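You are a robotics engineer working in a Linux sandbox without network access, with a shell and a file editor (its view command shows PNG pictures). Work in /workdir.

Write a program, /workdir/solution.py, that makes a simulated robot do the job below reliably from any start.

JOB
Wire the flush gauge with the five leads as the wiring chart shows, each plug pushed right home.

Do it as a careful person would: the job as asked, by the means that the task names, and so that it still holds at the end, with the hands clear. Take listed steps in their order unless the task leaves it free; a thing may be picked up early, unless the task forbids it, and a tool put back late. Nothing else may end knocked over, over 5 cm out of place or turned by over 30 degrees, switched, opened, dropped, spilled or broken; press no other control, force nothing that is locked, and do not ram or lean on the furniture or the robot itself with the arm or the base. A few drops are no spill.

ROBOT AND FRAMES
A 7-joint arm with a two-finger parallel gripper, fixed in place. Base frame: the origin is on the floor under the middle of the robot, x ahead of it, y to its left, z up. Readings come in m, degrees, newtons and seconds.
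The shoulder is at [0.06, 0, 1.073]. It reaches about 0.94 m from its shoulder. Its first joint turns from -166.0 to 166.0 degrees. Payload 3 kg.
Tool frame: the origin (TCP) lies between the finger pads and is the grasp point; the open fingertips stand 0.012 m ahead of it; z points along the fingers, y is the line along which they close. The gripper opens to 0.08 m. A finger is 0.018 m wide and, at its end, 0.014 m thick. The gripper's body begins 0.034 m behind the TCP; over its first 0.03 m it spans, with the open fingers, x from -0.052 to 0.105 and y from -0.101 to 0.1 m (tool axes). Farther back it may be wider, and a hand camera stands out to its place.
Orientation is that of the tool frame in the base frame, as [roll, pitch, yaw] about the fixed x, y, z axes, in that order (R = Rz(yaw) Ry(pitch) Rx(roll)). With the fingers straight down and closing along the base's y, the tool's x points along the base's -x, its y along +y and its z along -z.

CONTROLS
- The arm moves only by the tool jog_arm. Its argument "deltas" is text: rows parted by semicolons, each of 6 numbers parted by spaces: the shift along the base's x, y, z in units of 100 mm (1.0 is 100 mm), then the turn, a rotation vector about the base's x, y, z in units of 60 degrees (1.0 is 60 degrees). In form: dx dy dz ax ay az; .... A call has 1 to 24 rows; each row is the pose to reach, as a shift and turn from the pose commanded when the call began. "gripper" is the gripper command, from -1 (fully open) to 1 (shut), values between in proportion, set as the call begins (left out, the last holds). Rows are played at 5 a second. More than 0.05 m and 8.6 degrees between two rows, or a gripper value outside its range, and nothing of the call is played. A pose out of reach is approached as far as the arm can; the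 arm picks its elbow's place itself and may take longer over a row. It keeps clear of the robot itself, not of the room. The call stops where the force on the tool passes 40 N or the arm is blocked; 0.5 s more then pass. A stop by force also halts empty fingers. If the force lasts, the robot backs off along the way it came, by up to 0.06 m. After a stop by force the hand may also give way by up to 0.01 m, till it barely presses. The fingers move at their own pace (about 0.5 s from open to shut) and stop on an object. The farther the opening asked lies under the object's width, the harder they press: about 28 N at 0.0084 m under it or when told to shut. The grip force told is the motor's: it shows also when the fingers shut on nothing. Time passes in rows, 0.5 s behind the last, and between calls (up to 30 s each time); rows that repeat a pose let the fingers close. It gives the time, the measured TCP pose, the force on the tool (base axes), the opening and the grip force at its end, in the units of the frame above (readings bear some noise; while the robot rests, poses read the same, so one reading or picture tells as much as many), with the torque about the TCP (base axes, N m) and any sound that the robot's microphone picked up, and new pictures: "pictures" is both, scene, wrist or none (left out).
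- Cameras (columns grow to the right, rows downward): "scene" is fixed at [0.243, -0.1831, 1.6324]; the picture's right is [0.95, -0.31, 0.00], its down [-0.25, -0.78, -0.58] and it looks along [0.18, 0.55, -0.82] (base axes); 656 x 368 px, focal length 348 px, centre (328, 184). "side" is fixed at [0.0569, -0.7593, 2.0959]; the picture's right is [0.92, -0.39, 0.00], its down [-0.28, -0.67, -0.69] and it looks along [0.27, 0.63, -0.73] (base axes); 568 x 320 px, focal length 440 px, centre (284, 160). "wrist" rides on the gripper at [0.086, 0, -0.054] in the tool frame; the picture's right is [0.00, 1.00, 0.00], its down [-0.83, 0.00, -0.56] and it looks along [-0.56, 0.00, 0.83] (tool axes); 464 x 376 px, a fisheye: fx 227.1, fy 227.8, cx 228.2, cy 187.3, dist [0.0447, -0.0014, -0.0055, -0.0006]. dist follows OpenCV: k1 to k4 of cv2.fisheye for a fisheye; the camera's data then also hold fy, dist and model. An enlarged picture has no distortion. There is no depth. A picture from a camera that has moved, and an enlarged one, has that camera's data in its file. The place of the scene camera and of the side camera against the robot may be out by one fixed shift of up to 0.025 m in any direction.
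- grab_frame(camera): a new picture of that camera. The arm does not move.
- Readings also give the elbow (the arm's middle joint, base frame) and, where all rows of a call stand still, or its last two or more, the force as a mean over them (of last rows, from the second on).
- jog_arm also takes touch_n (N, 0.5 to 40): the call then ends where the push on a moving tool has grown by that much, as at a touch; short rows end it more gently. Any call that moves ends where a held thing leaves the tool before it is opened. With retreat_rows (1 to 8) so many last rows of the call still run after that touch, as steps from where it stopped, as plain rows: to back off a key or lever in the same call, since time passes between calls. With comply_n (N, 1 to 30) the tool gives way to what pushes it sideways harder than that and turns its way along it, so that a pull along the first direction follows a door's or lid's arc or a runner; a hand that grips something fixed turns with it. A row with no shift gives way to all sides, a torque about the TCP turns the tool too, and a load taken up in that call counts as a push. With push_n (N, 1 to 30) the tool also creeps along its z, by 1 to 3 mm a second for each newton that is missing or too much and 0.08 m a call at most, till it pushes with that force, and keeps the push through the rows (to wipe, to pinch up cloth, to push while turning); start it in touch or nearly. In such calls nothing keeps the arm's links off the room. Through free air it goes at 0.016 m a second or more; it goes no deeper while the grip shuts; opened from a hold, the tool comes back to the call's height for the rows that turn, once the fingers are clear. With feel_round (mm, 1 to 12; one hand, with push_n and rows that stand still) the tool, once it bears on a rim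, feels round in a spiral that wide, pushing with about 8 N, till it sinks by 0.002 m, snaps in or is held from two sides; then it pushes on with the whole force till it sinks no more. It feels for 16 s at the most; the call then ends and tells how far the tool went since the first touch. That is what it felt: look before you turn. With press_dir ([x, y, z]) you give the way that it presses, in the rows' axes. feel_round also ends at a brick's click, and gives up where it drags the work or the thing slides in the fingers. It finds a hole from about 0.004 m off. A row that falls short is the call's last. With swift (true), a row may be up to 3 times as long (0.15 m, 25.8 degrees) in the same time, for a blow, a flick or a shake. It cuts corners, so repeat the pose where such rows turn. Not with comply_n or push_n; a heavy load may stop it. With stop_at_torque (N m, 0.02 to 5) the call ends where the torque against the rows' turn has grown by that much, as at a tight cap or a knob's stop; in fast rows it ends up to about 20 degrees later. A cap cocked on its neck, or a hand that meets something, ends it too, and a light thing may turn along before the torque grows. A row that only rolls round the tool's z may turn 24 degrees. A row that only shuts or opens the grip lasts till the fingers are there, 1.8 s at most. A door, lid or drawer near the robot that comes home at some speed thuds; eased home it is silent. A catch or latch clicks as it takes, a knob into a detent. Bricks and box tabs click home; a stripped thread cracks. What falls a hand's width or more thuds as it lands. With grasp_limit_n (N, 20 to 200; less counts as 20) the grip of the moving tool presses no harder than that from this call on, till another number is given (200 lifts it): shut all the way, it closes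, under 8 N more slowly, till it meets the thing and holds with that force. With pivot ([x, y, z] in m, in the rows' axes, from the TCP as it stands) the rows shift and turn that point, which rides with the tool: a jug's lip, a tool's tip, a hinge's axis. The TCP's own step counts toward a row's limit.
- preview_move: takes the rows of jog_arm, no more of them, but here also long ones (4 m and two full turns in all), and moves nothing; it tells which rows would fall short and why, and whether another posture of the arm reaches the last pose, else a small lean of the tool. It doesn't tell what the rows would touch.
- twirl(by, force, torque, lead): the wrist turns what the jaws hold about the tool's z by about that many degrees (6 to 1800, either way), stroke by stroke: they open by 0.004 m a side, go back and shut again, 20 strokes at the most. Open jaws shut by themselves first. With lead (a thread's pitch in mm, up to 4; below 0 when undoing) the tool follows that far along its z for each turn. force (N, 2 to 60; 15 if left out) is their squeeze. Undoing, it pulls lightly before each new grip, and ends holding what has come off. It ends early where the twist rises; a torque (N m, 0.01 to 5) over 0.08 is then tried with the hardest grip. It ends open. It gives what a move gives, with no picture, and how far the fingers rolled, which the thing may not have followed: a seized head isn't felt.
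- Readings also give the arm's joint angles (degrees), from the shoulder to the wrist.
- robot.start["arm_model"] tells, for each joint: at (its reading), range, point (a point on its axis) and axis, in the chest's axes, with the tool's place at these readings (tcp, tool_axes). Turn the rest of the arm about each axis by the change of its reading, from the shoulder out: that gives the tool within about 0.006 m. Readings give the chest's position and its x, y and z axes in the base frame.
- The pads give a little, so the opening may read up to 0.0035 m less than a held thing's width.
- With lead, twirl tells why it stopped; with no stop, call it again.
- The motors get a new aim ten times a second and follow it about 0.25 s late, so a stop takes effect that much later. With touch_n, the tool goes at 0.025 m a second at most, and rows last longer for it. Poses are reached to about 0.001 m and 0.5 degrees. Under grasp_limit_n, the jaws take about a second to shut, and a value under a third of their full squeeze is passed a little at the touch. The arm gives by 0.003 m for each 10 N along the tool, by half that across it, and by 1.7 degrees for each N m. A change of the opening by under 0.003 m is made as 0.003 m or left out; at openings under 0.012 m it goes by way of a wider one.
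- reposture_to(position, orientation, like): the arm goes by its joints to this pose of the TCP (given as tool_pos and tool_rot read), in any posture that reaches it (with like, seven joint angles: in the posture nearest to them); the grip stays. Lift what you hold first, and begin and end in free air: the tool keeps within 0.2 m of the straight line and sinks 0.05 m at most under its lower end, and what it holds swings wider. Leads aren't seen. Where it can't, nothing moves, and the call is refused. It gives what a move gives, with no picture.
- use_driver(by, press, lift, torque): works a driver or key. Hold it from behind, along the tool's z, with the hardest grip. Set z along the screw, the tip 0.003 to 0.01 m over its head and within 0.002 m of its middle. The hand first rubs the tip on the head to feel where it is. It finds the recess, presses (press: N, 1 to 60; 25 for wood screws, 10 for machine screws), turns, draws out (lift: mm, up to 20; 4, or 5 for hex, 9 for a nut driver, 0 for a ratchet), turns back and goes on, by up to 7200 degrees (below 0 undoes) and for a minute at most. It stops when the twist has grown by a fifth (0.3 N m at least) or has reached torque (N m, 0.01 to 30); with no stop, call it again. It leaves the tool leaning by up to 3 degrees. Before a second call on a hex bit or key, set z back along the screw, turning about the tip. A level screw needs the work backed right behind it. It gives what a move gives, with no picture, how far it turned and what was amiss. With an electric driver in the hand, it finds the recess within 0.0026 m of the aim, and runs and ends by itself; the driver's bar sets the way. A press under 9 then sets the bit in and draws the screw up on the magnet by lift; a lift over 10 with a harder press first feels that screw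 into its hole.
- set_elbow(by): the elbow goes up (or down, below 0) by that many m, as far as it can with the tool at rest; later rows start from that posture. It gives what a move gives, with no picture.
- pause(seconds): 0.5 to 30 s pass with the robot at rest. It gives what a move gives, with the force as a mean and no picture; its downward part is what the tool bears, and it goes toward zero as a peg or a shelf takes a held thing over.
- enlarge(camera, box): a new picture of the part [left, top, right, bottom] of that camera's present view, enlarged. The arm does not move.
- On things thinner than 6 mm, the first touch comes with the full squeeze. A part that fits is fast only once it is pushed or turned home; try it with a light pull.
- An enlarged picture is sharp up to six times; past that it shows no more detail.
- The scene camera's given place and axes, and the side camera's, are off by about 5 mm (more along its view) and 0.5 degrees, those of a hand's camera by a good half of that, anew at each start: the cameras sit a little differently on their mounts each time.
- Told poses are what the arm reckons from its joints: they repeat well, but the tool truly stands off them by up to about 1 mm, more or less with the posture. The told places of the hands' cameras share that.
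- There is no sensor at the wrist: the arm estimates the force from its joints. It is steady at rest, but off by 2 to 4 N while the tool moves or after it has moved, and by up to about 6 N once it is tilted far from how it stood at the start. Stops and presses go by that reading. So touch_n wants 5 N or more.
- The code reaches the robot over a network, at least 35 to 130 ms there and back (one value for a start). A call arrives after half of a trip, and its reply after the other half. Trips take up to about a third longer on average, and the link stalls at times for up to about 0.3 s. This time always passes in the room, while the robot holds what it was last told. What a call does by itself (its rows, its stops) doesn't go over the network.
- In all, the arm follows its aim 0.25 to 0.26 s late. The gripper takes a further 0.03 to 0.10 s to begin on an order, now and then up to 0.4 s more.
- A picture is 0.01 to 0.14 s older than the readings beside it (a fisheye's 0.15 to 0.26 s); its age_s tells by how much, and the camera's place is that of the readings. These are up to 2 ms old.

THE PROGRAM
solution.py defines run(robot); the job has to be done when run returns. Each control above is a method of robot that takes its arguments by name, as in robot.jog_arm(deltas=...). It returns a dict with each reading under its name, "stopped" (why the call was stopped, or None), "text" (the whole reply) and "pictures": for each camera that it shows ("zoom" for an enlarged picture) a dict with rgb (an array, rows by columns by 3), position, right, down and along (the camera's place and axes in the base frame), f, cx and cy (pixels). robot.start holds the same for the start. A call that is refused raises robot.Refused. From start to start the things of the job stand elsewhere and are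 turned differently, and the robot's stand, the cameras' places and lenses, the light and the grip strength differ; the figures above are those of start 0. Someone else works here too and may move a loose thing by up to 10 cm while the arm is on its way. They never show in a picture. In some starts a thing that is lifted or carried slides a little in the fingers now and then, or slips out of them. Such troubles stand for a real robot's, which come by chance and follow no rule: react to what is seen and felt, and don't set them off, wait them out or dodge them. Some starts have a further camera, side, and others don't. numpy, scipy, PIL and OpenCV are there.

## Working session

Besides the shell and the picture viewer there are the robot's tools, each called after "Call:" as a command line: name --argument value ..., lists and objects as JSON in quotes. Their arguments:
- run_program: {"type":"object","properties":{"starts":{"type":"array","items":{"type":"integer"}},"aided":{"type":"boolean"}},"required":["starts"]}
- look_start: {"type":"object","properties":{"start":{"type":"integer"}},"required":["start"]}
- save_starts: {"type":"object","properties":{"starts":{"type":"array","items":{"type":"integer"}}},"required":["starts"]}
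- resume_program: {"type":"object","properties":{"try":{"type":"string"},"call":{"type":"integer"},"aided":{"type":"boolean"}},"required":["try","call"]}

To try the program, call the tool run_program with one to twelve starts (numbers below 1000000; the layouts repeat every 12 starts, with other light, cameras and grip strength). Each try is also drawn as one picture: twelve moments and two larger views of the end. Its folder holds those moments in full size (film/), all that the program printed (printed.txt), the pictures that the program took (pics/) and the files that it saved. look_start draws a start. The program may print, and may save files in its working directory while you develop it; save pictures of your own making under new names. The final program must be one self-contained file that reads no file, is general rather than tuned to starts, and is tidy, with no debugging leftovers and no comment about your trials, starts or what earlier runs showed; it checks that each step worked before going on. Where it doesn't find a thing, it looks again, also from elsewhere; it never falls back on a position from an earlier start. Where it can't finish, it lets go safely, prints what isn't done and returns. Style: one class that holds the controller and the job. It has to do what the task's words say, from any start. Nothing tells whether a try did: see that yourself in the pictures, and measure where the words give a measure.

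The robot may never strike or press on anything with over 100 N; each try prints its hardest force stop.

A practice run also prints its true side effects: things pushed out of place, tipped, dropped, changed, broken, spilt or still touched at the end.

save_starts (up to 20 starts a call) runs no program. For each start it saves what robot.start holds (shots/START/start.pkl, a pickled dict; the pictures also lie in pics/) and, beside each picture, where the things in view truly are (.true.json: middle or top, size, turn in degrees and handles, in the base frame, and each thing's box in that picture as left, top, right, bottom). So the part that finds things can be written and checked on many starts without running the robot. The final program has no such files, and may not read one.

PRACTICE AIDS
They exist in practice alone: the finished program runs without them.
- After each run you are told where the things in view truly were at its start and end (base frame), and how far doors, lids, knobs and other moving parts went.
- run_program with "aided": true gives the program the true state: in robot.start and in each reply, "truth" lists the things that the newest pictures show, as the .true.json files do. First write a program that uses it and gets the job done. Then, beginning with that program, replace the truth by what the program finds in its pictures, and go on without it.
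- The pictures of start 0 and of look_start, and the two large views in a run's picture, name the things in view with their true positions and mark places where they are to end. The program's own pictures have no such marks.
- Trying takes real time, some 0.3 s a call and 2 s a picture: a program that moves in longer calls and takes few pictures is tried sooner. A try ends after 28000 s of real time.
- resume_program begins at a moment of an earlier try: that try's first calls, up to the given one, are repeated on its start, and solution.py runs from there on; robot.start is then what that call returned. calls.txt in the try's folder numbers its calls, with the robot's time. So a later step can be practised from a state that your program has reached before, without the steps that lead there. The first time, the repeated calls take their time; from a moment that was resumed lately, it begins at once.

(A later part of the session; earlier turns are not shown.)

```bash
cd /workdir; cat src/00_head.py src/10_motion.py src/20_gauge.py
```

```text
"""Wires the flush gauge as its wiring chart shows.

The hand camera surveys the gauge, reads the chart and maps the leads. One lead after the other is then lifted by a plug
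until it hangs free, and laid on top of the others with its far plug in a clear place, so that no cords wind round each
other. Each plug is pushed home until it snaps. A lead whose plugs cannot be taken as they lie is first moved by its cord.

A pose is (position, heading, lean, roll): the fingers point down, lean along the heading and roll about it.
"""
import functools
import itertools
import operator
from types import SimpleNamespace

import cv2
import numpy as np
from scipy import ndimage, signal
from scipy.optimize import least_squares, linear_sum_assignment
from scipy.spatial.transform import Rotation

UP = np.array([0.0, 0.0, 1.0])
FIRST = operator.itemgetter(0)

# The hand camera's nominal place and axes (right, down, along) in the tool frame.
CAMERA_PLACE = np.array([0.086, 0.0, -0.054])
CAMERA_AXES = np.array([[0.0, 1.0, 0.0], [-0.82696, 0.0, -0.56227], [-0.56227, 0.0, 0.82696]])

# The arm's lengths, how near and far from the shoulder it gets, and how far the hand bends back from the forearm.
UPPER_ARM, FOREARM, WRIST_OFFSET, HAND_LENGTH = 0.327, 0.393, 0.088, 0.207
NEAREST_FLANGE, FARTHEST_WRIST, BACK_BEND = 0.31, 0.71, 23.0

# Boxes are (low corner, high corner). These are the hand's, behind its fingers, in the tool frame.
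HAND_BOXES = [((-0.021, -0.102, -0.085), (0.021, 0.102, -0.034)), ((-0.027, -0.102, -0.11), (0.027, 0.102, -0.085)),
              ((-0.052, -0.017, -0.086), (-0.02, 0.017, -0.045)), ((0.02, -0.019, -0.09), (0.056, 0.019, -0.05)),
              ((0.056, -0.014, -0.09), (0.098, 0.014, -0.05)), ((0.098, -0.014, -0.095), (0.122, 0.014, -0.068)),
              ((-0.055, -0.055, -0.16), (0.055, 0.055, -0.11))]

# The gauge's frame is (depth behind the sockets' faces, left of the amplifier's middle, height over the bench).
SOCKETS = {0.32: 'probe', 0.21: 'probe', 0.10: 'channel', 0.05: 'channel', 0.0: 'channel', -0.05: 'channel',
           -0.10: 'data', -0.21: 'probe', -0.30: 'probe', -0.40: 'readout'}
PROBES = [left for left, kind in SOCKETS.items() if kind == 'probe']
SOCKET_HEIGHT = 0.045
GAUGE_BOXES = [((0.0, -0.13, 0.0), (0.135, 0.13, 0.095)), ((0.0, -0.444, 0.0), (0.1, -0.356, 0.145)),
               ((-0.023, -0.412, 0.0), (0.0, -0.388, 0.006)), ((0.018, -0.35, 0.0), (0.1, 0.37, 0.007)),
               ((0.105, -0.37, 0.0), (0.3, 0.39, 0.13)),
               *[((0.0, left - 0.016, 0.0), (0.105, left + 0.016, 0.078)) for left in PROBES]]
# The labels of the round sockets: rise over the socket, half the side of the field, heights of a character.
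LABELS = {'probe': (0.021, 0.0105, (0.009, 0.020)), 'channel': (0.029, 0.015, (0.012, 0.027))}
CHART_DEPTH, CHART_HEIGHT, CHART_LEAN = 0.30, 0.22, np.radians(18.0)
BENCH_LEVEL, BENCH_DEPTH = 0.74, 0.335
CLEAR_HEIGHT = 0.22

# The map of the bench: the depth and left of its first cell, its rows and columns, and the size of a cell.
MAP_CORNER, MAP_SHAPE, MAP_STEP = np.array([0.12, 0.7]), (521, 1401), 0.001
# In so many of its rows the cords of the plugs that are in arch over the bench.
ARCH_ROWS = 260

# A plug's body as half its length, width and height. The black plug is flat, and may stand on its edge.
ROUND, FLAT, ON_EDGE = (0.0165, 0.0072, 0.0072), (0.0165, 0.0093, 0.0066), (0.0165, 0.0066, 0.0093)
PIN, RELIEF, BEVEL = 0.010, 0.013, 0.0007
CORD_WIDTH = 0.004
# A lead held by a plug: how far the other plug's tip hangs below the fingers and behind them, and how high it is lifted.
HANG, HANG_BACK, LIFT = 0.585, 0.064, 0.645

# The leads' colours as log(R/G), log(B/G) against the bench.
CHROMA = {'red': (1.1, -0.15), 'yellow': (0.22, -1.15), 'green': (-0.7, -0.6), 'blue': (-0.38, 0.52)}
COLOURS = (*CHROMA, 'black')


def changed(record, **fields):
    return SimpleNamespace(**{**vars(record), **fields})


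def unit(vector):
    return vector / (np.linalg.norm(vector, axis=-1, keepdims=True) + 1e-12)


def ahead(heading):
    """The level direction of a heading in degrees."""
    angle = np.radians(heading)
    return np.stack([np.cos(angle), np.sin(angle), 0.0 * angle], -1)


def bearing(vector):
    """The heading of a direction."""
    return np.degrees(np.arctan2(vector[..., 1], vector[..., 0]))


def wrap(angle):
    return (angle + 180.0) % 360.0 - 180.0


def askew(heading, other):
    """The smaller angle between two lines."""
    return abs(wrap(2.0 * (heading - other))) / 2.0


@functools.lru_cache(4096)
def attitude(heading, lean, roll):
    """The tool's axes at a pose, as columns; the camera is behind the fingers."""
    return Rotation.from_euler('ZXY', [heading, roll, -lean], degrees=True).as_matrix() @ np.diag([-1.0, 1.0, -1.0])


def raised(pose, rise):
    return pose[0] + rise * UP, *pose[1:]


def blend(start, end, shares):
    """The poses at some shares of the way from one pose to another."""
    return [(start[0] + (end[0] - start[0]) * share, *(start[1:] + np.subtract(end[1:], start[1:]) * share)) for share in shares]


def between(start, end, step):
    """Evenly spaced poses from behind start up to end, no more than a step apart."""
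    count = max(np.linalg.norm(end[0] - start[0]) / step, np.linalg.norm(np.subtract(end[1:], start[1:])) / 7.5)
    return blend(start, end, np.linspace(0.0, 1.0, int(count) + 2)[1:])


def viewpoint(point, distance, *angles):
    """The pose from which the hand camera looks straight at a point."""
    return point - attitude(*angles) @ (CAMERA_AXES[2] * distance + CAMERA_PLACE), *angles


def finger_boxes(inner, outer):
    """The fingers in the tool frame, with their pads anywhere between two openings."""
    return [((-half, min(sides), back), (half, max(sides), front))
            for half, thickness, back, front in ((0.009, 0.014, -0.009, 0.012), (0.0105, 0.026, -0.037, -0.009))
            for sides in np.outer((1, -1), (inner / 2, outer / 2 + thickness))]


@functools.cache
def hand_points(opening):
    """Points on the hand and on the room that its fingers sweep, in the tool frame."""
    points = []
    for boxes, spacing in ((finger_boxes(0.0, opening), 0.005), (HAND_BOXES, 0.012)):
        for low, high in np.array(boxes):
            lines = [np.linspace(a, b, int((b - a) / spacing) + 2) for a, b in zip(low, high)]
            grid = np.stack(np.meshgrid(*lines), -1).reshape(-1, 3)
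            points.append(grid[(grid == high)[:, 2] | ((grid == low) | (grid == high))[:, :2].all(1)])
    return np.concatenate(points)


def rays_meet(origin, points, boxes, margin):
    """Which of the rays from an origin through points meet one of the boxes."""
    inverse = np.moveaxis(1.0 / (points - origin + 1e-12), -1, 0).copy()
    met = np.zeros(points.shape[:-1], bool)
    for low, high in np.array(boxes):
        first, second = (inverse * (corner - origin)[:, None, None] for corner in (low - margin, high + margin))
        met |= np.minimum(first, second).max(0).clip(0.0) < np.maximum(first, second).min(0)
    return met


def project(view, points):
    """Pixel indices (column, row) of points in a view."""
    local = (np.asarray(points) - view.origin) @ view.axes.T
    if view.dist is None:
        scale = 1.0 / np.maximum(local[..., 2], 1e-6)
    else:
        radius = np.hypot(local[..., 0], local[..., 1]) + 1e-12
        angle = np.minimum(np.arctan2(radius, local[..., 2]), 1.5)
        scale = angle * np.polyval(np.r_[view.dist[::-1], 1.0], angle ** 2) / radius
    return local[..., :2] * scale[..., None] * view.focal + view.centre


def sample(image, pixels):
    """Image values at a table of sub-pixel places; NaN outside the image."""
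    return cv2.remap(image, pixels.astype(np.float32), None, cv2.INTER_LINEAR, borderValue=(np.nan,) * 4)


def plane_grid(centre, right, down, half_width, half_height, step):
    """A raster of points on a plane, rows by columns by 3."""
    columns, rows = (np.arange(-round(h / step), round(h / step) + 1) * step for h in (half_width, half_height))
    return centre + columns[None, :, None] * right + rows[:, None, None] * down


def rectify(view, grid):
    return sample(view.rgb, project(view, grid))


def morph(mask, operation, size):
    return cv2.morphologyEx(mask.astype(np.uint8), operation, cv2.getStructuringElement(cv2.MORPH_ELLIPSE, (size, size))) > 0


def blobs(mask, least):
    """The connected parts of a mask that have at least so many pixels, largest first."""
    count, labels, stats, _ = cv2.connectedComponentsWithStats(mask.astype(np.uint8))
    order = sorted(range(1, count), key=lambda k: -stats[k, cv2.CC_STAT_AREA])
    return [labels == k for k in order if stats[k, cv2.CC_STAT_AREA] >= least]


def distances(mask):
    """How far each cell of the map is from a mask."""
    return cv2.distanceTransform((~mask).astype(np.uint8), cv2.DIST_L2, 5) * MAP_STEP


def cells(points):
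    """The rows and columns on the map of points in the gauge's frame."""
    index = ((MAP_CORNER - points[..., :2]) / MAP_STEP).round().clip(0, np.array(MAP_SHAPE) - 1).astype(int)
    return index[..., 0], index[..., 1]


def chroma(rgb, reference):
    """Log colour ratios and log brightness against a reference colour."""
    ratio = np.log((rgb + 4.0) / (reference + 4.0))
    return ratio[..., ::2] - ratio[..., 1:2], ratio.max(-1)


def likeness(tint, colour):
    """How much of a lead's colour there is in each pixel: about 1 on the lead, 0 on grey or other colours."""
    target = np.array(CHROMA[colour])
    along, across = tint @ target / (target @ target), tint @ [-target[1], target[0]] / (target @ target)
    return np.nan_to_num(along - 1.5 * np.maximum(abs(across) - 0.35 * along, 0.0))


def likenesses(rgb, background):
    """The likeness of each pixel to each of the five leads."""
    tint, brightness = chroma(rgb, background)
    grey = np.clip(2.5 - 5.0 * np.linalg.norm(tint - (0.1, -0.1), axis=-1), 0.0, 1.0)
    return {**{colour: likeness(tint, colour) for colour in CHROMA}, 'black': grey * (1.0 - np.exp(brightness))}


def character(grey, heights, rank):
    """The dark mark of a fitting height that ranks first, cut out and normalised; None if there is none."""
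    ink = 1.0 - np.nan_to_num(grey / np.nanpercentile(grey, 80), nan=1.0)
    _, _, stats, middles = cv2.connectedComponentsWithStats((ink > 0.5 * np.percentile(ink, 98)).astype(np.uint8))
    marks = [k for k, (_, y, width, height, _) in enumerate(stats) if k and heights[0] < height < heights[1]
             and 0.3 * height < width < 1.3 * height and y > 0 and y + height < len(grey)]
    if not marks:
        return None
    x, y, width, height, _ = stats[min(marks, key=lambda k: rank(middles[k]))]
    cut = cv2.resize(ink[y:y + height, x:x + width].astype(np.float32), (16, 20), interpolation=cv2.INTER_AREA)
    cut = cv2.GaussianBlur(cut, (0, 0), 0.8).ravel()
    return unit(cut - cut.mean())


def shapes_of(colour):
    """The ways in which a lead's plug may lie, the usual one first."""
    return (FLAT, ON_EDGE) if colour == 'black' else (ROUND,)


def new_plug(colour, middle, heading):
    return SimpleNamespace(colour=colour, shape=shapes_of(colour)[0], middle=middle, heading=heading, pitch=0.0)


def centre_line(mask):
    """Cells in the middle of a single, fairly straight cord on the map, and the cord's angles there."""
    offsets = np.arange(-20.0, 21.0)
    bell = np.exp(-(offsets / 11.0) ** 2)
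    mass, down, right, *squares = (cv2.sepFilter2D(mask.astype(np.float32), -1, bell * offsets ** j, bell * offsets ** i)[mask]
                                   for i, j in ((0, 0), (1, 0), (0, 1), (2, 0), (1, 1), (0, 2)))
    spread = (squares[0] - squares[2] + 2j * squares[1]) / mass
    thickness = ((squares[0] + squares[2]) / mass - abs(spread)) / 2
    good = (np.hypot(down, right) < 0.8 * mass) & (thickness < 4.5) & (abs(spread) > 40.0)
    return np.argwhere(mask)[good], np.degrees(np.angle(spread[good])) / 2


def plug_axes(heading, pitch):
    """The axes of a plug, or of several, as columns: along the pin, to its left, up."""
    return Rotation.from_euler('ZY', np.stack([heading, -pitch], -1), degrees=True).as_matrix()


@functools.cache
def plug_templates(shape):
    """A plug on the map, turned in steps of 5 degrees: body and cord count for it, their border against it."""
    forward, left = np.mgrid[42:-43:-1, 42:-43:-1] * MAP_STEP
    x, y, _ = ahead(np.arange(0.0, 360.0, 5.0)).T[..., None, None]
    along, across = forward * x + left * y, abs(left * x - forward * y)
    outside = np.maximum(abs(along) - shape[0] - 0.001, across - shape[1])
    tail = (along < 0.0) & (along > -0.04) & (across < np.interp(-along, (shape[0], 0.03), (0.0045, 0.0025)))
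    inside = (outside < 0.0) | tail
    return ((inside - 0.5 * ((outside < 0.004) & ~inside)) / inside.sum((1, 2), keepdims=True)).astype(np.float32)


def match_plug(mask, blob, shape):
    """How well a plug covers a blob on the map at best, on which cell, and at which angle."""
    row, column = (int(index.mean()) for index in np.nonzero(blob))
    patch = np.pad(mask, 60)[None, row:row + 121, column:column + 121].astype(np.float32)
    scores = signal.fftconvolve(patch, plug_templates(shape)[:, ::-1, ::-1], 'valid', axes=(1, 2))
    turn, down, right = np.unravel_index(scores.argmax(), scores.shape)
    return scores.max(), tuple(np.clip((row + down - 18, column + right - 18), 0, np.array(mask.shape) - 1)), 5.0 * turn


def outline(plug, view):
    """Points on the outline of a plug's body and strain relief in a view, in the plug's axes, and its normals there."""
    circle = ahead(np.arange(0.0, 360.0, 15.0))[:, ::-1]
    ring = np.sign(circle) * abs(circle) ** (1.0 if plug.shape == ROUND else 0.2)
    end, bevel, relief = np.outer((plug.shape[0], BEVEL, RELIEF), (1.0, 0.0, 0.0))
    half = np.r_[ring * plug.shape + end - bevel, ring * np.subtract(plug.shape, BEVEL) + end]
    parts = np.r_[half, -half], np.r_[circle * 0.0044 - end, circle * 0.003 - end - relief]
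    pixels = [project(view, plug.middle + part @ plug_axes(plug.heading, plug.pitch).T).astype(np.float32) for part in parts]
    hulls = [cv2.convexHull(part, returnPoints=False)[:, 0] for part in pixels]
    points, normals = [], []
    for own, other in ((0, 1), (1, 0)):
        loop = np.r_[hulls[own], hulls[own][0]]
        sides = np.diff(pixels[own][loop], axis=0)
        lengths = np.r_[0.0, np.linalg.norm(sides, axis=1).cumsum()]
        for place in np.interp(np.arange(0.0, lengths[-1], 6.0), lengths, np.arange(len(loop))):
            side, share = int(place), place % 1.0
            pixel = pixels[own][loop[side]] + share * sides[side]
            if cv2.pointPolygonTest(pixels[other][hulls[other]], pixel.tolist(), False) < 0:
                points.append((1.0 - share, share) @ parts[own][loop[side:side + 2]])
                normals.append(unit(sides[side])[::-1] * (1.0, -1.0))
    return np.array(points).reshape(-1, 3), np.array(normals).reshape(-1, 2)


def fit_plug(plug, view, along=0.0, left=0.0, up=0.0, turn=0.0, pitch=0.0):
< truncated lines 306-319 >
...   turns = plug_axes(plug.heading + steps[:, 3], plug.pitch + steps[:, 4])
        pixels = project(view, middles[:, None] + points @ turns.transpose(0, 2, 1))
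        met = np.nan_to_num(sample(cv2.GaussianBlur(edges, (0, 0), blur), pixels))
        scores = (met * np.c_[x * x - y * y / 2, 3.0 * x * y, y * y - x * x / 2]).sum(2).mean(1)
        best = scores.argmax()
        plug = changed(plug, middle=middles[best], heading=plug.heading + steps[best, 3], pitch=plug.pitch + steps[best, 4],
                       score=scores[best])
    return plug


class GaugeWirer:
    """The controller and the job. A step that does not work raises RuntimeError."""

    def __init__(self, robot):
        self.robot = robot
        self.shoulder = np.add(robot.start['chest position'], robot.start['arm_model']['point'][1])
        self.reply = self.position = self.axes = self.width = None
        self.heading = self.lean = self.roll = 0.0
        self.camera_error = np.zeros(6)
        self.origin = self.facing = self.frame = None
        self.wiring, self.plugged, self.cords = {}, {}, {}
        self.loose, self.suspects = [], {}
        self.tried, self.landings = ({colour: [] for colour in COLOURS} for _ in range(2))
        self.in_doubt = self.snapped = False
        self.note(robot.start)
        self.lens = self.look()

    # ------------------------------------------------------------------ moving

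    def note(self, reply):
        """Takes over the readings of a reply. A plug that pops out puts all plugs in doubt."""
        self.reply, self.position, self.width = reply, np.array(reply['tool_pos'], float), reply['gripper_width']
        self.axes = Rotation.from_euler('xyz', reply['tool_rot'], degrees=True).as_matrix()
        heading, self.roll, pitch = Rotation.from_matrix(self.axes * (-1.0, 1.0, -1.0)).as_euler('ZXY', degrees=True)
        self.heading, self.lean = self.heading + wrap(heading - self.heading), -pitch
        sounds = reply.get('heard') or ''
        self.snapped |= 'snap' in sounds
        self.in_doubt |= 'pop' in sounds

    def pose(self):
        return self.position, self.heading, self.lean, self.roll

    def rows(self, poses):
        """Poses as rows from the present pose."""
        rows = []
        for position, *angles in poses:
            turn = Rotation.from_matrix(attitude(*angles) @ self.axes.T).as_rotvec(degrees=True)
            rows.append(' '.join('%.5f' % value for value in np.r_[(position - self.position) * 10.0, turn / 60.0]))
        return '; '.join(rows)

    def follow(self, poses, **options):
        """Goes through poses; tells whether it got to the last without being stopped."""
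        poses = [pose for leg in zip([self.pose()] + poses, poses + poses[-1:]) for pose in between(*leg, 0.046)]
        while poses:
            self.note(self.robot.jog_arm(deltas=self.rows(poses[:24]), pictures='none', **options))
            if self.reply['stopped'] or 'out of reach' in self.reply['text']:
                return False
            poses = poses[23:] if len(poses) > 24 else []
        return True

    def move(self, pose, step=0.035, **options):
        """Goes straight to a pose; tells whether it got there."""
        return self.follow(between(self.pose(), pose, step), **options)

    def move_by(self, shift, step=0.035, **options):
        return self.move((self.position + shift, *self.pose()[1:]), step, **options)

    def nudge(self, shift, count=3, **options):
        """Holds a shift from the commanded pose for some rows."""
        rows = ['%.5f %.5f %.5f 0 0 0' % tuple(shift * 10.0)] * count
        self.note(self.robot.jog_arm(deltas='; '.join(rows), pictures='none', **options))

    def grip(self, opening):
        """Sets the fingers' opening; 0 shuts them with the full squeeze."""
        self.nudge(0.0 * UP, gripper=1.0 - opening / 0.04)

    def settle(self, seconds=1.2):
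        self.note(self.robot.pause(seconds=seconds))

    def rise(self, height):
        """Raises the hand to at least a height over the bench."""
        short = self.place(0.0, 0.0, height)[2] - self.position[2]
        return short < 0.005 or self.move_by(short * UP, 0.03)

    def reposture(self, pose):
        """Goes to a pose by the joints, with the elbow up; tells whether it got there."""
        azimuth = bearing(self.flange(pose))
        like = np.array([azimuth, 0.0, 0.0, 130.0, 0.0, 50.0, azimuth - pose[1]])
        orientation = Rotation.from_matrix(attitude(*pose[1:])).as_euler('xyz', degrees=True)
        try:
            reply = self.robot.reposture_to(position=pose[0].tolist(), orientation=orientation.tolist(), like=like.tolist())
        except self.robot.Refused:
            return False
        self.heading = pose[1]
        self.note(reply)
        return np.linalg.norm(self.position - pose[0]) < 0.01

    def fly(self, pose):
        """Takes the hand to a pose high over the bench, if need be by way of an easy one; tells whether it got there."""
        self.rise(CLEAR_HEIGHT)
        azimuth = bearing(pose[0] - self.shoulder)
        easy = np.r_[self.shoulder[:2], pose[0][2]] + 0.45 * ahead(azimuth), azimuth, 0.0, 0.0
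        return self.reposture(pose) or self.reposture(easy) and self.move(pose)

    def flange(self, pose):
        """The flange's place from the shoulder at a pose."""
        return pose[0] - HAND_LENGTH * attitude(*pose[1:])[:, 2] - self.shoulder

    def wrist(self, pose):
        """The wrist's place from the shoulder at a pose."""
        flange, along = self.flange(pose), attitude(*pose[1:])[:, 2]
        return flange - WRIST_OFFSET * unit(flange - (flange @ along) * along)

    def unwound(self, position, heading):
        """A heading within the turn that the wrist can make at a place, and how far it is from that turn's ends."""
        middle = bearing(position - self.shoulder) + 45.0
        return middle + wrap(heading - middle), 180.0 - abs(wrap(heading - middle))

    def strain(self, pose):
        """0 where the arm holds a pose at ease, 1 at its limits."""
        flange, wrist, along = self.flange(pose), self.wrist(pose), attitude(*pose[1:])[:, 2]
        reach, radius = np.linalg.norm(wrist), np.linalg.norm(flange[:2])
        slope = np.arcsin(wrist[2] / reach) - np.arccos(min((FOREARM ** 2 + reach ** 2 - UPPER_ARM ** 2) / (2.0 * FOREARM * reach), 1.0))
        bend = np.degrees(np.arctan2(along[2], along[:2] @ flange[:2] / radius) - slope)
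        margins = ((FARTHEST_WRIST - reach) / 0.05, (radius - NEAREST_FLANGE) / 0.05, wrap(BACK_BEND - bend) / 8.0,
                   0.2 + self.unwound(*pose[:2])[1] / 50.0)
        return max(1.0 - min(margins), 0.0)

    def within_reach(self, pose):
        """A pose moved out from the robot's column, or along the bench toward it, as far as the arm needs."""
        flange = self.flange(pose) * (1.0, 1.0, 0.0)
        position = pose[0] + max(NEAREST_FLANGE - np.linalg.norm(flange), 0.0) * unit(flange)
        nearest = self.place(-BENCH_DEPTH / 2, self.in_gauge(self.shoulder)[1], self.in_gauge(position)[2])
        for share in np.arange(0.0, 1.0, 0.005):
            moved = position + share * (nearest - position), *pose[1:]
            if np.linalg.norm(self.wrist(moved)) < FARTHEST_WRIST - 0.01:
                break
        return moved

    # ------------------------------------------------------------------ looking

    @staticmethod
    def mounted(view, error):
        """A view with the camera's place and axes that follow from the tool's pose and the mounting error."""
        return changed(view, origin=view.tool_position + view.tool_axes @ (CAMERA_PLACE + error[:3]),
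                       axes=CAMERA_AXES @ Rotation.from_rotvec(error[3:]).as_matrix().T @ view.tool_axes.T)

    def as_view(self, picture):
        left, _, right = np.linalg.svd(np.array([picture['right'], picture['down'], picture['along']], float))
        tool_axes = (left @ right).T @ CAMERA_AXES
        fisheye = picture.get('model') == 'fisheye'
        view = SimpleNamespace(
            rgb=picture['rgb'].astype(np.float32), opening=self.width, tool_axes=tool_axes,
            tool_position=np.array(picture['position'], float) - tool_axes @ CAMERA_PLACE,
            focal=np.array([picture['f'], picture['fy'] if fisheye else picture['f']]),
            centre=np.array([picture['cx'], picture['cy']]) - 0.5,
            dist=np.array(picture['dist'], float) if fisheye else None)
        return self.mounted(view, self.camera_error)

    def look(self):
        """A whole picture from the hand camera."""
        return self.as_view(self.robot.grab_frame(camera='wrist')['pictures']['wrist'])

    def zoom(self, point, radius):
        """An enlarged picture of what lies within a radius of a point."""
        view = self.mounted(changed(self.lens, tool_position=self.position, tool_axes=self.axes), self.camera_error)
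        size = np.array(view.rgb.shape[1::-1])
        half = np.clip(view.focal[0] * np.arctan2(radius, np.linalg.norm(point - view.origin)), 38.0, size.min() / 2 - 1.0)
        middle = np.clip(project(view, point), half, size - half)
        box = np.r_[middle - half, middle + half].round().astype(int).tolist()
        return self.as_view(self.robot.enlarge(camera='wrist', box=box)['pictures']['zoom'])

    # ------------------------------------------------------------------ the gauge

    def set_frame(self, origin, facing):
        self.origin, self.facing = origin, facing
        self.frame = np.array([ahead(facing), ahead(facing + 90.0), UP])

    def place(self, depth, left, height):
        """A point of the gauge's frame in the base frame."""
        return self.origin + np.array([depth, left, height]) @ self.frame

    def in_gauge(self, points):
        """Points of the base frame in the gauge's frame."""
        return (points - self.origin) @ self.frame.T

    def fixed_boxes(self):
        """The gauge and the plugs that are in."""
        return GAUGE_BOXES + [((-0.055, left - 0.01, SOCKET_HEIGHT - 0.008), (0.0, left + 0.01, SOCKET_HEIGHT + 0.008))
                              for left in self.plugged]

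    def find_gauge(self):
        """Finds the gauge roughly, by the yellow labels on top of its probes."""
        for x, y in ((0.42, 0.3), (0.42, 0.0), (0.4, 0.55), (0.3, 0.3), (0.55, 0.2), (0.42, -0.3)):
            self.move((np.array([x, y, BENCH_LEVEL + 0.36]), 0.0, 0.0, 0.0))
            view = self.look()
            centre = np.array([x + 0.2, y, BENCH_LEVEL + 0.08])
            grid = plane_grid(centre, ahead(-90.0), ahead(180.0), 0.7, 0.3, 0.002)
            tint, brightness = chroma(rectify(view, grid), np.median(view.rgb[60:240, 80:-80], (0, 1)))
            yellow = (tint[..., 1] < -0.7) & (abs(tint[..., 0] - 0.25) < 0.35) & (brightness > -0.6)
            labels = [grid[blob].mean(0) for blob in blobs(morph(morph(yellow, cv2.MORPH_CLOSE, 7), cv2.MORPH_OPEN, 9), 60)
                      if (brightness[morph(blob, cv2.MORPH_DILATE, 7) & ~blob] < -0.6).mean() > 0.25]
            for four in itertools.combinations(sorted(labels[:8], key=lambda p: -p[1]), 4):
                (left, middle), misfit = np.polyfit(PROBES, np.array(four)[:, :2], 1, full=True)[:2]
                if misfit.sum() < 0.02 ** 2 and abs(np.linalg.norm(left) - 1.0) < 0.1:
                    facing = bearing(left) - 90.0
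                    self.set_frame(np.r_[middle, BENCH_LEVEL] - 0.02 * ahead(facing), facing)
                    return
        raise RuntimeError('the gauge was not found')

    def face_grid(self, centre, half_width, half_height, step):
        return plane_grid(centre, -self.frame[1], -UP, half_width, half_height, step)

    def find_socket(self, view, guess, kind, reach):
        """Where a socket's middle shows on the plane of the faces, or None."""
        step, flat = 0.00025, kind not in LABELS
        half_width, half_height = 0.011 if flat else 0.0075, 0.0075
        x, y, _ = np.moveaxis(plane_grid(np.zeros(3), *np.eye(3)[:2], half_width, half_height, step), -1, 0)
        outside = np.maximum(abs(x) - 0.0067, abs(y) - 0.0029) if flat else np.hypot(x, y) - 0.0033
        template = np.clip(outside / step + 0.5, 0.0, 1.0)
        if kind in ('probe', 'readout'):
            template -= np.clip((outside - 0.0008) / step + 0.5, 0.0, 1.0)
        template = cv2.GaussianBlur(template.astype(np.float32), (0, 0), 1.3)
        grey = rectify(view, self.face_grid(guess, half_width + reach, half_height + reach, step)).mean(2)
        if np.isnan(grey).any():
            return None
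        score = cv2.matchTemplate(grey, template, cv2.TM_CCOEFF_NORMED)
        row, column = np.array(np.unravel_index(score[1:-1, 1:-1].argmax(), np.array(score.shape) - 2)) + 1
        if score[row, column] < 0.62:
            return None
        down, right = (index - (len(line) - 1) / 2 + 0.5 * (line[index - 1] - line[index + 1])
                       / (line[index - 1] - 2.0 * line[index] + line[index + 1] - 1e-9)
                       for index, line in ((row, score[:, column]), (column, score[row])))
        return guess - step * (right * self.frame[1] + down * UP)

    def survey_gauge(self):
        """Fits the gauge's pose and the hand camera's mounting error to the sockets seen from several sides."""
        sights, views = [], []
        for left, distance, turn, lean, roll in (
                (0.265, 0.22, 0, 15, 0), (0.05, 0.21, -35, 15, 22), (0.025, 0.17, 0, 25, 0), (0.0, 0.23, 0, -5, 0),
                (0.0, 0.21, 35, 15, -22), (-0.255, 0.22, 0, 15, 0), (-0.35, 0.22, 0, 15, 0)):
            target = self.place(0.0, left, SOCKET_HEIGHT)
            self.move(viewpoint(target, distance, self.facing + turn, lean, roll))
            self.settle(1.5)
            view = self.zoom(target, 0.55 * distance)
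            views.append(view)
            for offset, kind in SOCKETS.items():
                found = self.find_socket(view, self.place(0.0, offset, SOCKET_HEIGHT), kind, 0.017)
                if found is not None:
                    sights.append((view, offset, project(view, found)))

        def misfit(values):
            left = ahead(np.degrees(values[3]) + 90.0)
            errors = [project(self.mounted(view, values[4:]), values[:3] + offset * left) - pixel for view, offset, pixel in sights]
            return np.r_[np.ravel(errors), values[4:] * 30.0]

        if len(sights) < 12:
            raise RuntimeError('too few sockets were seen')
        guess = np.r_[self.place(0.0, 0.0, SOCKET_HEIGHT), np.radians(self.facing), self.camera_error]
        fit = least_squares(misfit, guess, x_scale=0.001, loss='soft_l1')
        if np.percentile(abs(fit.fun), 80) > 1.5:
            raise RuntimeError('the sockets do not fit the gauge')
        self.set_frame(fit.x[:3] - SOCKET_HEIGHT * UP, np.degrees(fit.x[3]))
        self.camera_error = fit.x[4:]
        return [self.mounted(view, self.camera_error) for view in views]
```

```bash
cd /workdir; sed -n 302,328p src/00_head.py; cat src/25_chart.py src/30_bench.py
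```

```text
    return np.array(points).reshape(-1, 3), np.array(normals).reshape(-1, 2)


def fit_plug(plug, view, along=0.0, left=0.0, up=0.0, turn=0.0, pitch=0.0):
    """The plug whose outline best meets the edges in a view, within so many mm and degrees of a guess."""
    down, right = np.gradient(cv2.GaussianBlur(np.log(view.rgb + 6.0), (0, 0), 1.2), axis=(0, 1))
    edges = np.stack([(right * right).sum(2), (right * down).sum(2), (down * down).sum(2)], -1)
    strength = np.sqrt(edges[..., :1] + edges[..., 2:])
    edges /= strength * (strength + 0.03) + 1e-9
    for scale, count, blur in ((1.0, 17, 3.0), (0.3, 9, 1.5), (0.1, 7, 0.5)):
        points, normals = outline(plug, view)
        if not len(points):
            return changed(plug, score=0.0)
        x, y = normals.T
        lines = [np.linspace(-span, span, count if span else 1) * scale for span in (along, left, up, turn, pitch)]
        steps = np.array(list(itertools.product(*lines)))
        middles = plug.middle + 0.001 * steps[:, :3] @ plug_axes(plug.heading, 0.0).T
        turns = plug_axes(plug.heading + steps[:, 3], plug.pitch + steps[:, 4])
        pixels = project(view, middles[:, None] + points @ turns.transpose(0, 2, 1))
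        met = np.nan_to_num(sample(cv2.GaussianBlur(edges, (0, 0), blur), pixels))
        scores = (met * np.c_[x * x - y * y / 2, 3.0 * x * y, y * y - x * x / 2]).sum(2).mean(1)
        best = scores.argmax()
        plug = changed(plug, middle=middles[best], heading=plug.heading + steps[best, 3], pitch=plug.pitch + steps[best, 4],
                       score=scores[best])
    return plug


    # ------------------------------------------------------------------ the chart

    def read_labels(self, views):
        """The character over each round socket, by the socket's place."""
        labels = {}
        for left, kind in SOCKETS.items():
            if kind in LABELS:
                rise, half, heights = LABELS[kind]
                centre = self.place(0.0, left, SOCKET_HEIGHT + rise)
                for view in sorted(views, key=lambda v: np.linalg.norm(v.origin - centre)):
                    grey = rectify(view, self.face_grid(centre, half, half, 0.00025))[..., 1]
                    if not np.isnan(grey).any() and labels.get(left) is None:
                        labels[left] = character(grey, np.array(heights) / 0.00025,
                                                 lambda middle: np.linalg.norm(middle - len(grey) / 2))
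        if any(labels.get(left) is None for left, kind in SOCKETS.items() if kind in LABELS):
            raise RuntimeError('the labels of the sockets could not be read')
        return labels

    def find_bars(self, view):
        """The left and right end of each lead's coloured bar on the chart, or None."""
        down = -np.cos(CHART_LEAN) * UP - np.sin(CHART_LEAN) * self.frame[0]
        grid = plane_grid(self.place(CHART_DEPTH, 0.0, CHART_HEIGHT), -self.frame[1], down, 0.5, 0.2, 0.001)
        rgb = rectify(view, grid)
        bright = rgb.sum(2) > np.nanpercentile(rgb.sum(2), 85)
        tint, _ = chroma(rgb, np.median(rgb[bright], 0))
        found = []
        for colour in CHROMA:
            found.append([])
            for blob in blobs(likeness(tint, colour) > 0.3, 200):
                rows, columns = np.nonzero(blob)
                ends = np.array([columns.min(), columns.max()])
                if 80 < np.ptp(ends) < 190 and len(rows) < 18 * np.ptp(ends):
                    line = np.polyval(np.polyfit(columns, rows, 1), ends)
                    found[-1].append(grid[line.round().astype(int).clip(0, len(grid) - 1), ends])
        for bars in itertools.product(*found):
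            if np.ptp(np.array(bars) @ self.frame[1], axis=0).max() < 0.025:
                return dict(zip(CHROMA, bars))
        return None

    def read_row(self, view, bar):
        """The last characters of the names left and right of a bar."""
        length, right = np.linalg.norm(bar[1] - bar[0]), unit(bar[1] - bar[0])
        down = np.cross(np.cos(CHART_LEAN) * self.frame[0] - np.sin(CHART_LEAN) * UP, right)
        grids = (plane_grid(centre - 0.03 * length * down, right, down, 0.3 * length, 0.115 * length, length / 300)
                 for centre in (bar[0] - 0.32 * length * right, bar[1] + 0.72 * length * right))
        return [character(rectify(view, grid)[..., 1], (22, 55), lambda middle: -middle[0]) for grid in grids]

    def read_chart(self, labels):
        """Each lead's two sockets, by matching the chart's names with the labels on the gauge."""
        for left, distance, lean in ((0.0, 0.42, 40.0), (0.1, 0.38, 35.0), (-0.1, 0.38, 35.0), (0.0, 0.48, 30.0)):
            self.rise(CLEAR_HEIGHT)
            self.move(viewpoint(self.place(CHART_DEPTH, left, CHART_HEIGHT + 0.07), distance, self.facing, lean, 0.0))
            self.settle()
            bars = self.find_bars(self.look())
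            if bars is None:
                continue
            view = self.zoom(np.mean(list(bars.values()), (0, 1)), 0.22)
            bars = self.find_bars(view) or bars
            rows = [self.read_row(view, bar) for bar in bars.values()]
            if any(mark is None for row in rows for mark in row):
                continue
            sides = []
            for marks, kind in zip(zip(*rows), ('probe', 'channel')):
                lefts = [left for left, other in SOCKETS.items() if other == kind]
                score = np.array(marks) @ np.array([labels[left] for left in lefts]).T
                chosen = linear_sum_assignment(score, maximize=True)
                if score[chosen].min() > 0.6:
                    sides.append([lefts[k] for k in chosen[1]])
            if len(sides) == 2:
                return {**dict(zip(bars, zip(*sides))), 'black': tuple(left for left, kind in SOCKETS.items() if kind not in LABELS)}
        raise RuntimeError('the chart could not be read')

    # ------------------------------------------------------------------ the leads

    def map_grid(self):
        """The map's cells as points, at the height of a plug's middle."""
        half = (np.array(MAP_SHAPE) - 1) * MAP_STEP / 2
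        return plane_grid(self.place(*(MAP_CORNER - half), ROUND[2]), -self.frame[1], -self.frame[0], *half[::-1], MAP_STEP)

    def hidden(self, view, grid):
        """Which points of a grid show the gauge, a plug that is in or a finger in a view."""
        points = grid[1::3, 1::3]
        in_tool = [(place - view.tool_position) @ view.tool_axes for place in (view.origin, points)]
        met = (rays_meet(self.in_gauge(view.origin), self.in_gauge(points), self.fixed_boxes(), 0.003)
               | rays_meet(*in_tool, finger_boxes(view.opening, view.opening), 0.002))
        return cv2.resize(met.astype(np.uint8), grid.shape[1::-1], interpolation=cv2.INTER_NEAREST) > 0

    def map_leads(self, view, grid):
        """A mask for each lead on a piece of the map, and the mask of what was seen."""
        rgb = rectify(view, grid)
        seen = ~np.isnan(rgb[..., 0]) & ~self.hidden(view, grid)
        depth = self.in_gauge(grid[:, :1])[..., 0]
        on_bench = seen & (depth > 0.007 - BENCH_DEPTH)
        rgb[~on_bench] = np.median(rgb[on_bench][::7], 0) if on_bench.any() else 0.0
        shares = likenesses(rgb, cv2.medianBlur(rgb.astype(np.uint8), 61))
        masks = {colour: (share > 0.38) & on_bench for colour, share in shares.items()}
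        glaring = ndimage.binary_fill_holes(morph(shares['black'] > 0.3, cv2.MORPH_CLOSE, 3)) & (shares['black'] > 0.12)
        masks['black'] |= morph(glaring & morph(masks['black'], cv2.MORPH_CLOSE, 23), cv2.MORPH_OPEN, 9) & on_bench
        shaded = distances(np.any([masks[colour] for colour in CHROMA], 0)) < 0.0065
        labels, count = ndimage.label(masks['black'], np.ones((3, 3)))
        masks['black'] &= (np.bincount(labels[~shaded & (depth < 0.0)], minlength=count + 1) > 40)[labels]
        return masks, seen

    def find_plugs(self, masks, grid):
        """The loose plugs on a piece of the map, each with a score."""
        anything = morph(np.any(list(masks.values()), 0), cv2.MORPH_CLOSE, 3)
        for colour, mask in masks.items():
            bridged = morph(mask, cv2.MORPH_CLOSE, 3) | morph(mask, cv2.MORPH_CLOSE, 9) & anything
            for blob in blobs(morph(bridged, cv2.MORPH_OPEN, 11), 130)[:4]:
                score, cell, angle = max(match_plug(bridged, blob, shape) for shape in shapes_of(colour))
                if score > 0.55:
                    yield changed(new_plug(colour, grid[cell], self.facing + angle), score=score)

    def gap(self, left):
        """How far the plug of a socket is seen to stand out from home; NaN if it is not seen there."""
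        plug = self.plugged[left]
        guess = changed(plug, middle=plug.middle - 0.004 * self.frame[0])
        seen = fit_plug(guess, self.zoom(guess.middle, 0.04), along=8.0, left=3.0, turn=12.0)
        plain = seen.score > 0.45 and askew(seen.heading, self.facing) < 5.0
        return (plug.middle - seen.middle) @ self.frame[0] if plain else np.nan

    def scan(self, offset):
        """Maps the cords and the loose plugs from above. While in doubt it also inspects the plugs that are in."""
        grid, inspecting = self.map_grid(), self.in_doubt
        lefts = self.in_gauge(grid[0])[:, 1]
        stations = (np.array([0.41, 0.14, -0.13, -0.4]) + offset)[::1 if self.in_gauge(self.position)[1] > 0.0 else -1]
        nearest = np.full(MAP_SHAPE, np.inf)
        self.cords, self.in_doubt = {colour: np.zeros(MAP_SHAPE, bool) for colour in self.wiring}, False
        found, gaps = [], {}
        for station in stations:
            position = self.place(-0.11, station, 0.29)
            outward = (position - self.shoulder) * (1.0, 1.0, 0.0)
            pose = position - unit(outward) * max(np.linalg.norm(outward) - 0.72, 0.0), self.facing, -12.0, 0.0
            if not (station != stations[0] and self.move(pose, 0.045) or self.fly(pose)):
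                self.in_doubt |= inspecting
                continue
            self.settle(0.8)
            if inspecting:
                gaps |= {left: self.gap(left) for left in self.plugged if stations[abs(stations - left).argmin()] == station}
            view = self.zoom(self.place(-0.165, station, 0.0), 0.23)
            piece = np.s_[:, slice(*np.nonzero(abs(lefts - station) < 0.3)[0][[0, -1]])]
            masks, seen = self.map_leads(view, grid[piece])
            distance = np.where(seen, abs(lefts[piece[1]] - self.in_gauge(view.origin)[1]), np.inf)
            for colour, mask in masks.items():
                np.copyto(self.cords[colour][piece], mask, where=distance < nearest[piece])
            nearest[piece] = np.minimum(nearest[piece], distance)
            found += [(plug.score - np.linalg.norm((plug.middle - view.origin)[:2]), plug)
                      for plug in self.find_plugs(masks, grid[piece])]
        usual = min(np.nanmedian([0.0, *gaps.values()]), 0.001)
        self.suspects |= {left: np.nan_to_num(gap) for left, gap in gaps.items() if not gap < usual + 0.0017}
        self.loose = []
        for _, plug in sorted(found, key=lambda entry: -entry[0]):
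            apart = [np.linalg.norm(other.middle - plug.middle) for other in self.loose if other.colour == plug.colour]
            if len(apart) < len(self.free_sockets(plug.colour)) and min(apart, default=1.0) > 0.02:
                self.loose.append(plug)

    def side_view(self, plug):
        """A picture of a loose plug from its side; None if the hand cannot get there."""
        heights, poses = self.heights(), []
        for turn, lean in itertools.product((90.0, -90.0, 65.0, -65.0, 115.0, -115.0), (14.0, 0.0)):
            heading = self.unwound(plug.middle, plug.heading + turn)[0]
            pose = plug.middle - 0.045 * ahead(heading) + 0.09 * UP, heading, lean, 0.0
            if self.strain(pose) < 0.9 and self.fits(raised(pose, -0.015), 0.08, heights):
                poses.append((self.strain(pose) ** 2 + abs(abs(turn) - 90.0) / 50.0 + (14.0 - lean) / 40.0
                              + 0.001 * abs(heading - self.facing), pose))
        if not poses or not self.approach(min(poses, key=FIRST)[1], 0.0):
            return None
        self.settle()
        return self.zoom(plug.middle, 0.045)

    def rested(self, plug, view):
        """A plug moved along the line of sight until it rests on the bench."""
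        ray = plug.middle - view.origin
        return changed(plug, middle=plug.middle + ray / ray[2] * (self.origin[2] + plug.shape[2] - plug.middle[2]))

    def sight(self, plug, side):
        """A plug as it lies now, from a view from behind it and one from its side. Cords may lift either of its ends."""
        self.settle()
        behind = self.zoom(plug.middle, 0.04)
        level = [fit_plug(self.rested(changed(plug, shape=shape), behind), behind, along=8.0, left=7.0, turn=10.0)
                 for shape in shapes_of(plug.colour)]
        both = []
        for seen in level if side else ():
            seen = fit_plug(fit_plug(seen, side, along=10.0, up=8.0, pitch=20.0), behind, left=3.0, turn=6.0)
            seen = fit_plug(seen, side, along=2.0, up=2.0, pitch=5.0)
            again = fit_plug(seen, behind, left=1.0, up=2.0, turn=2.0)
            middle = (seen.middle + again.middle) / 2
            resting = self.origin[2] + seen.shape[2] + seen.shape[0] * np.radians(abs(seen.pitch))
            if middle[2] < resting + 0.0018:
                middle[2] = resting
            both.append(changed(again, middle=middle, score=min(again.score, seen.score)))
        return max([seen for seen in both if seen.score > 0.5] or level, key=lambda seen: seen.score)
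```

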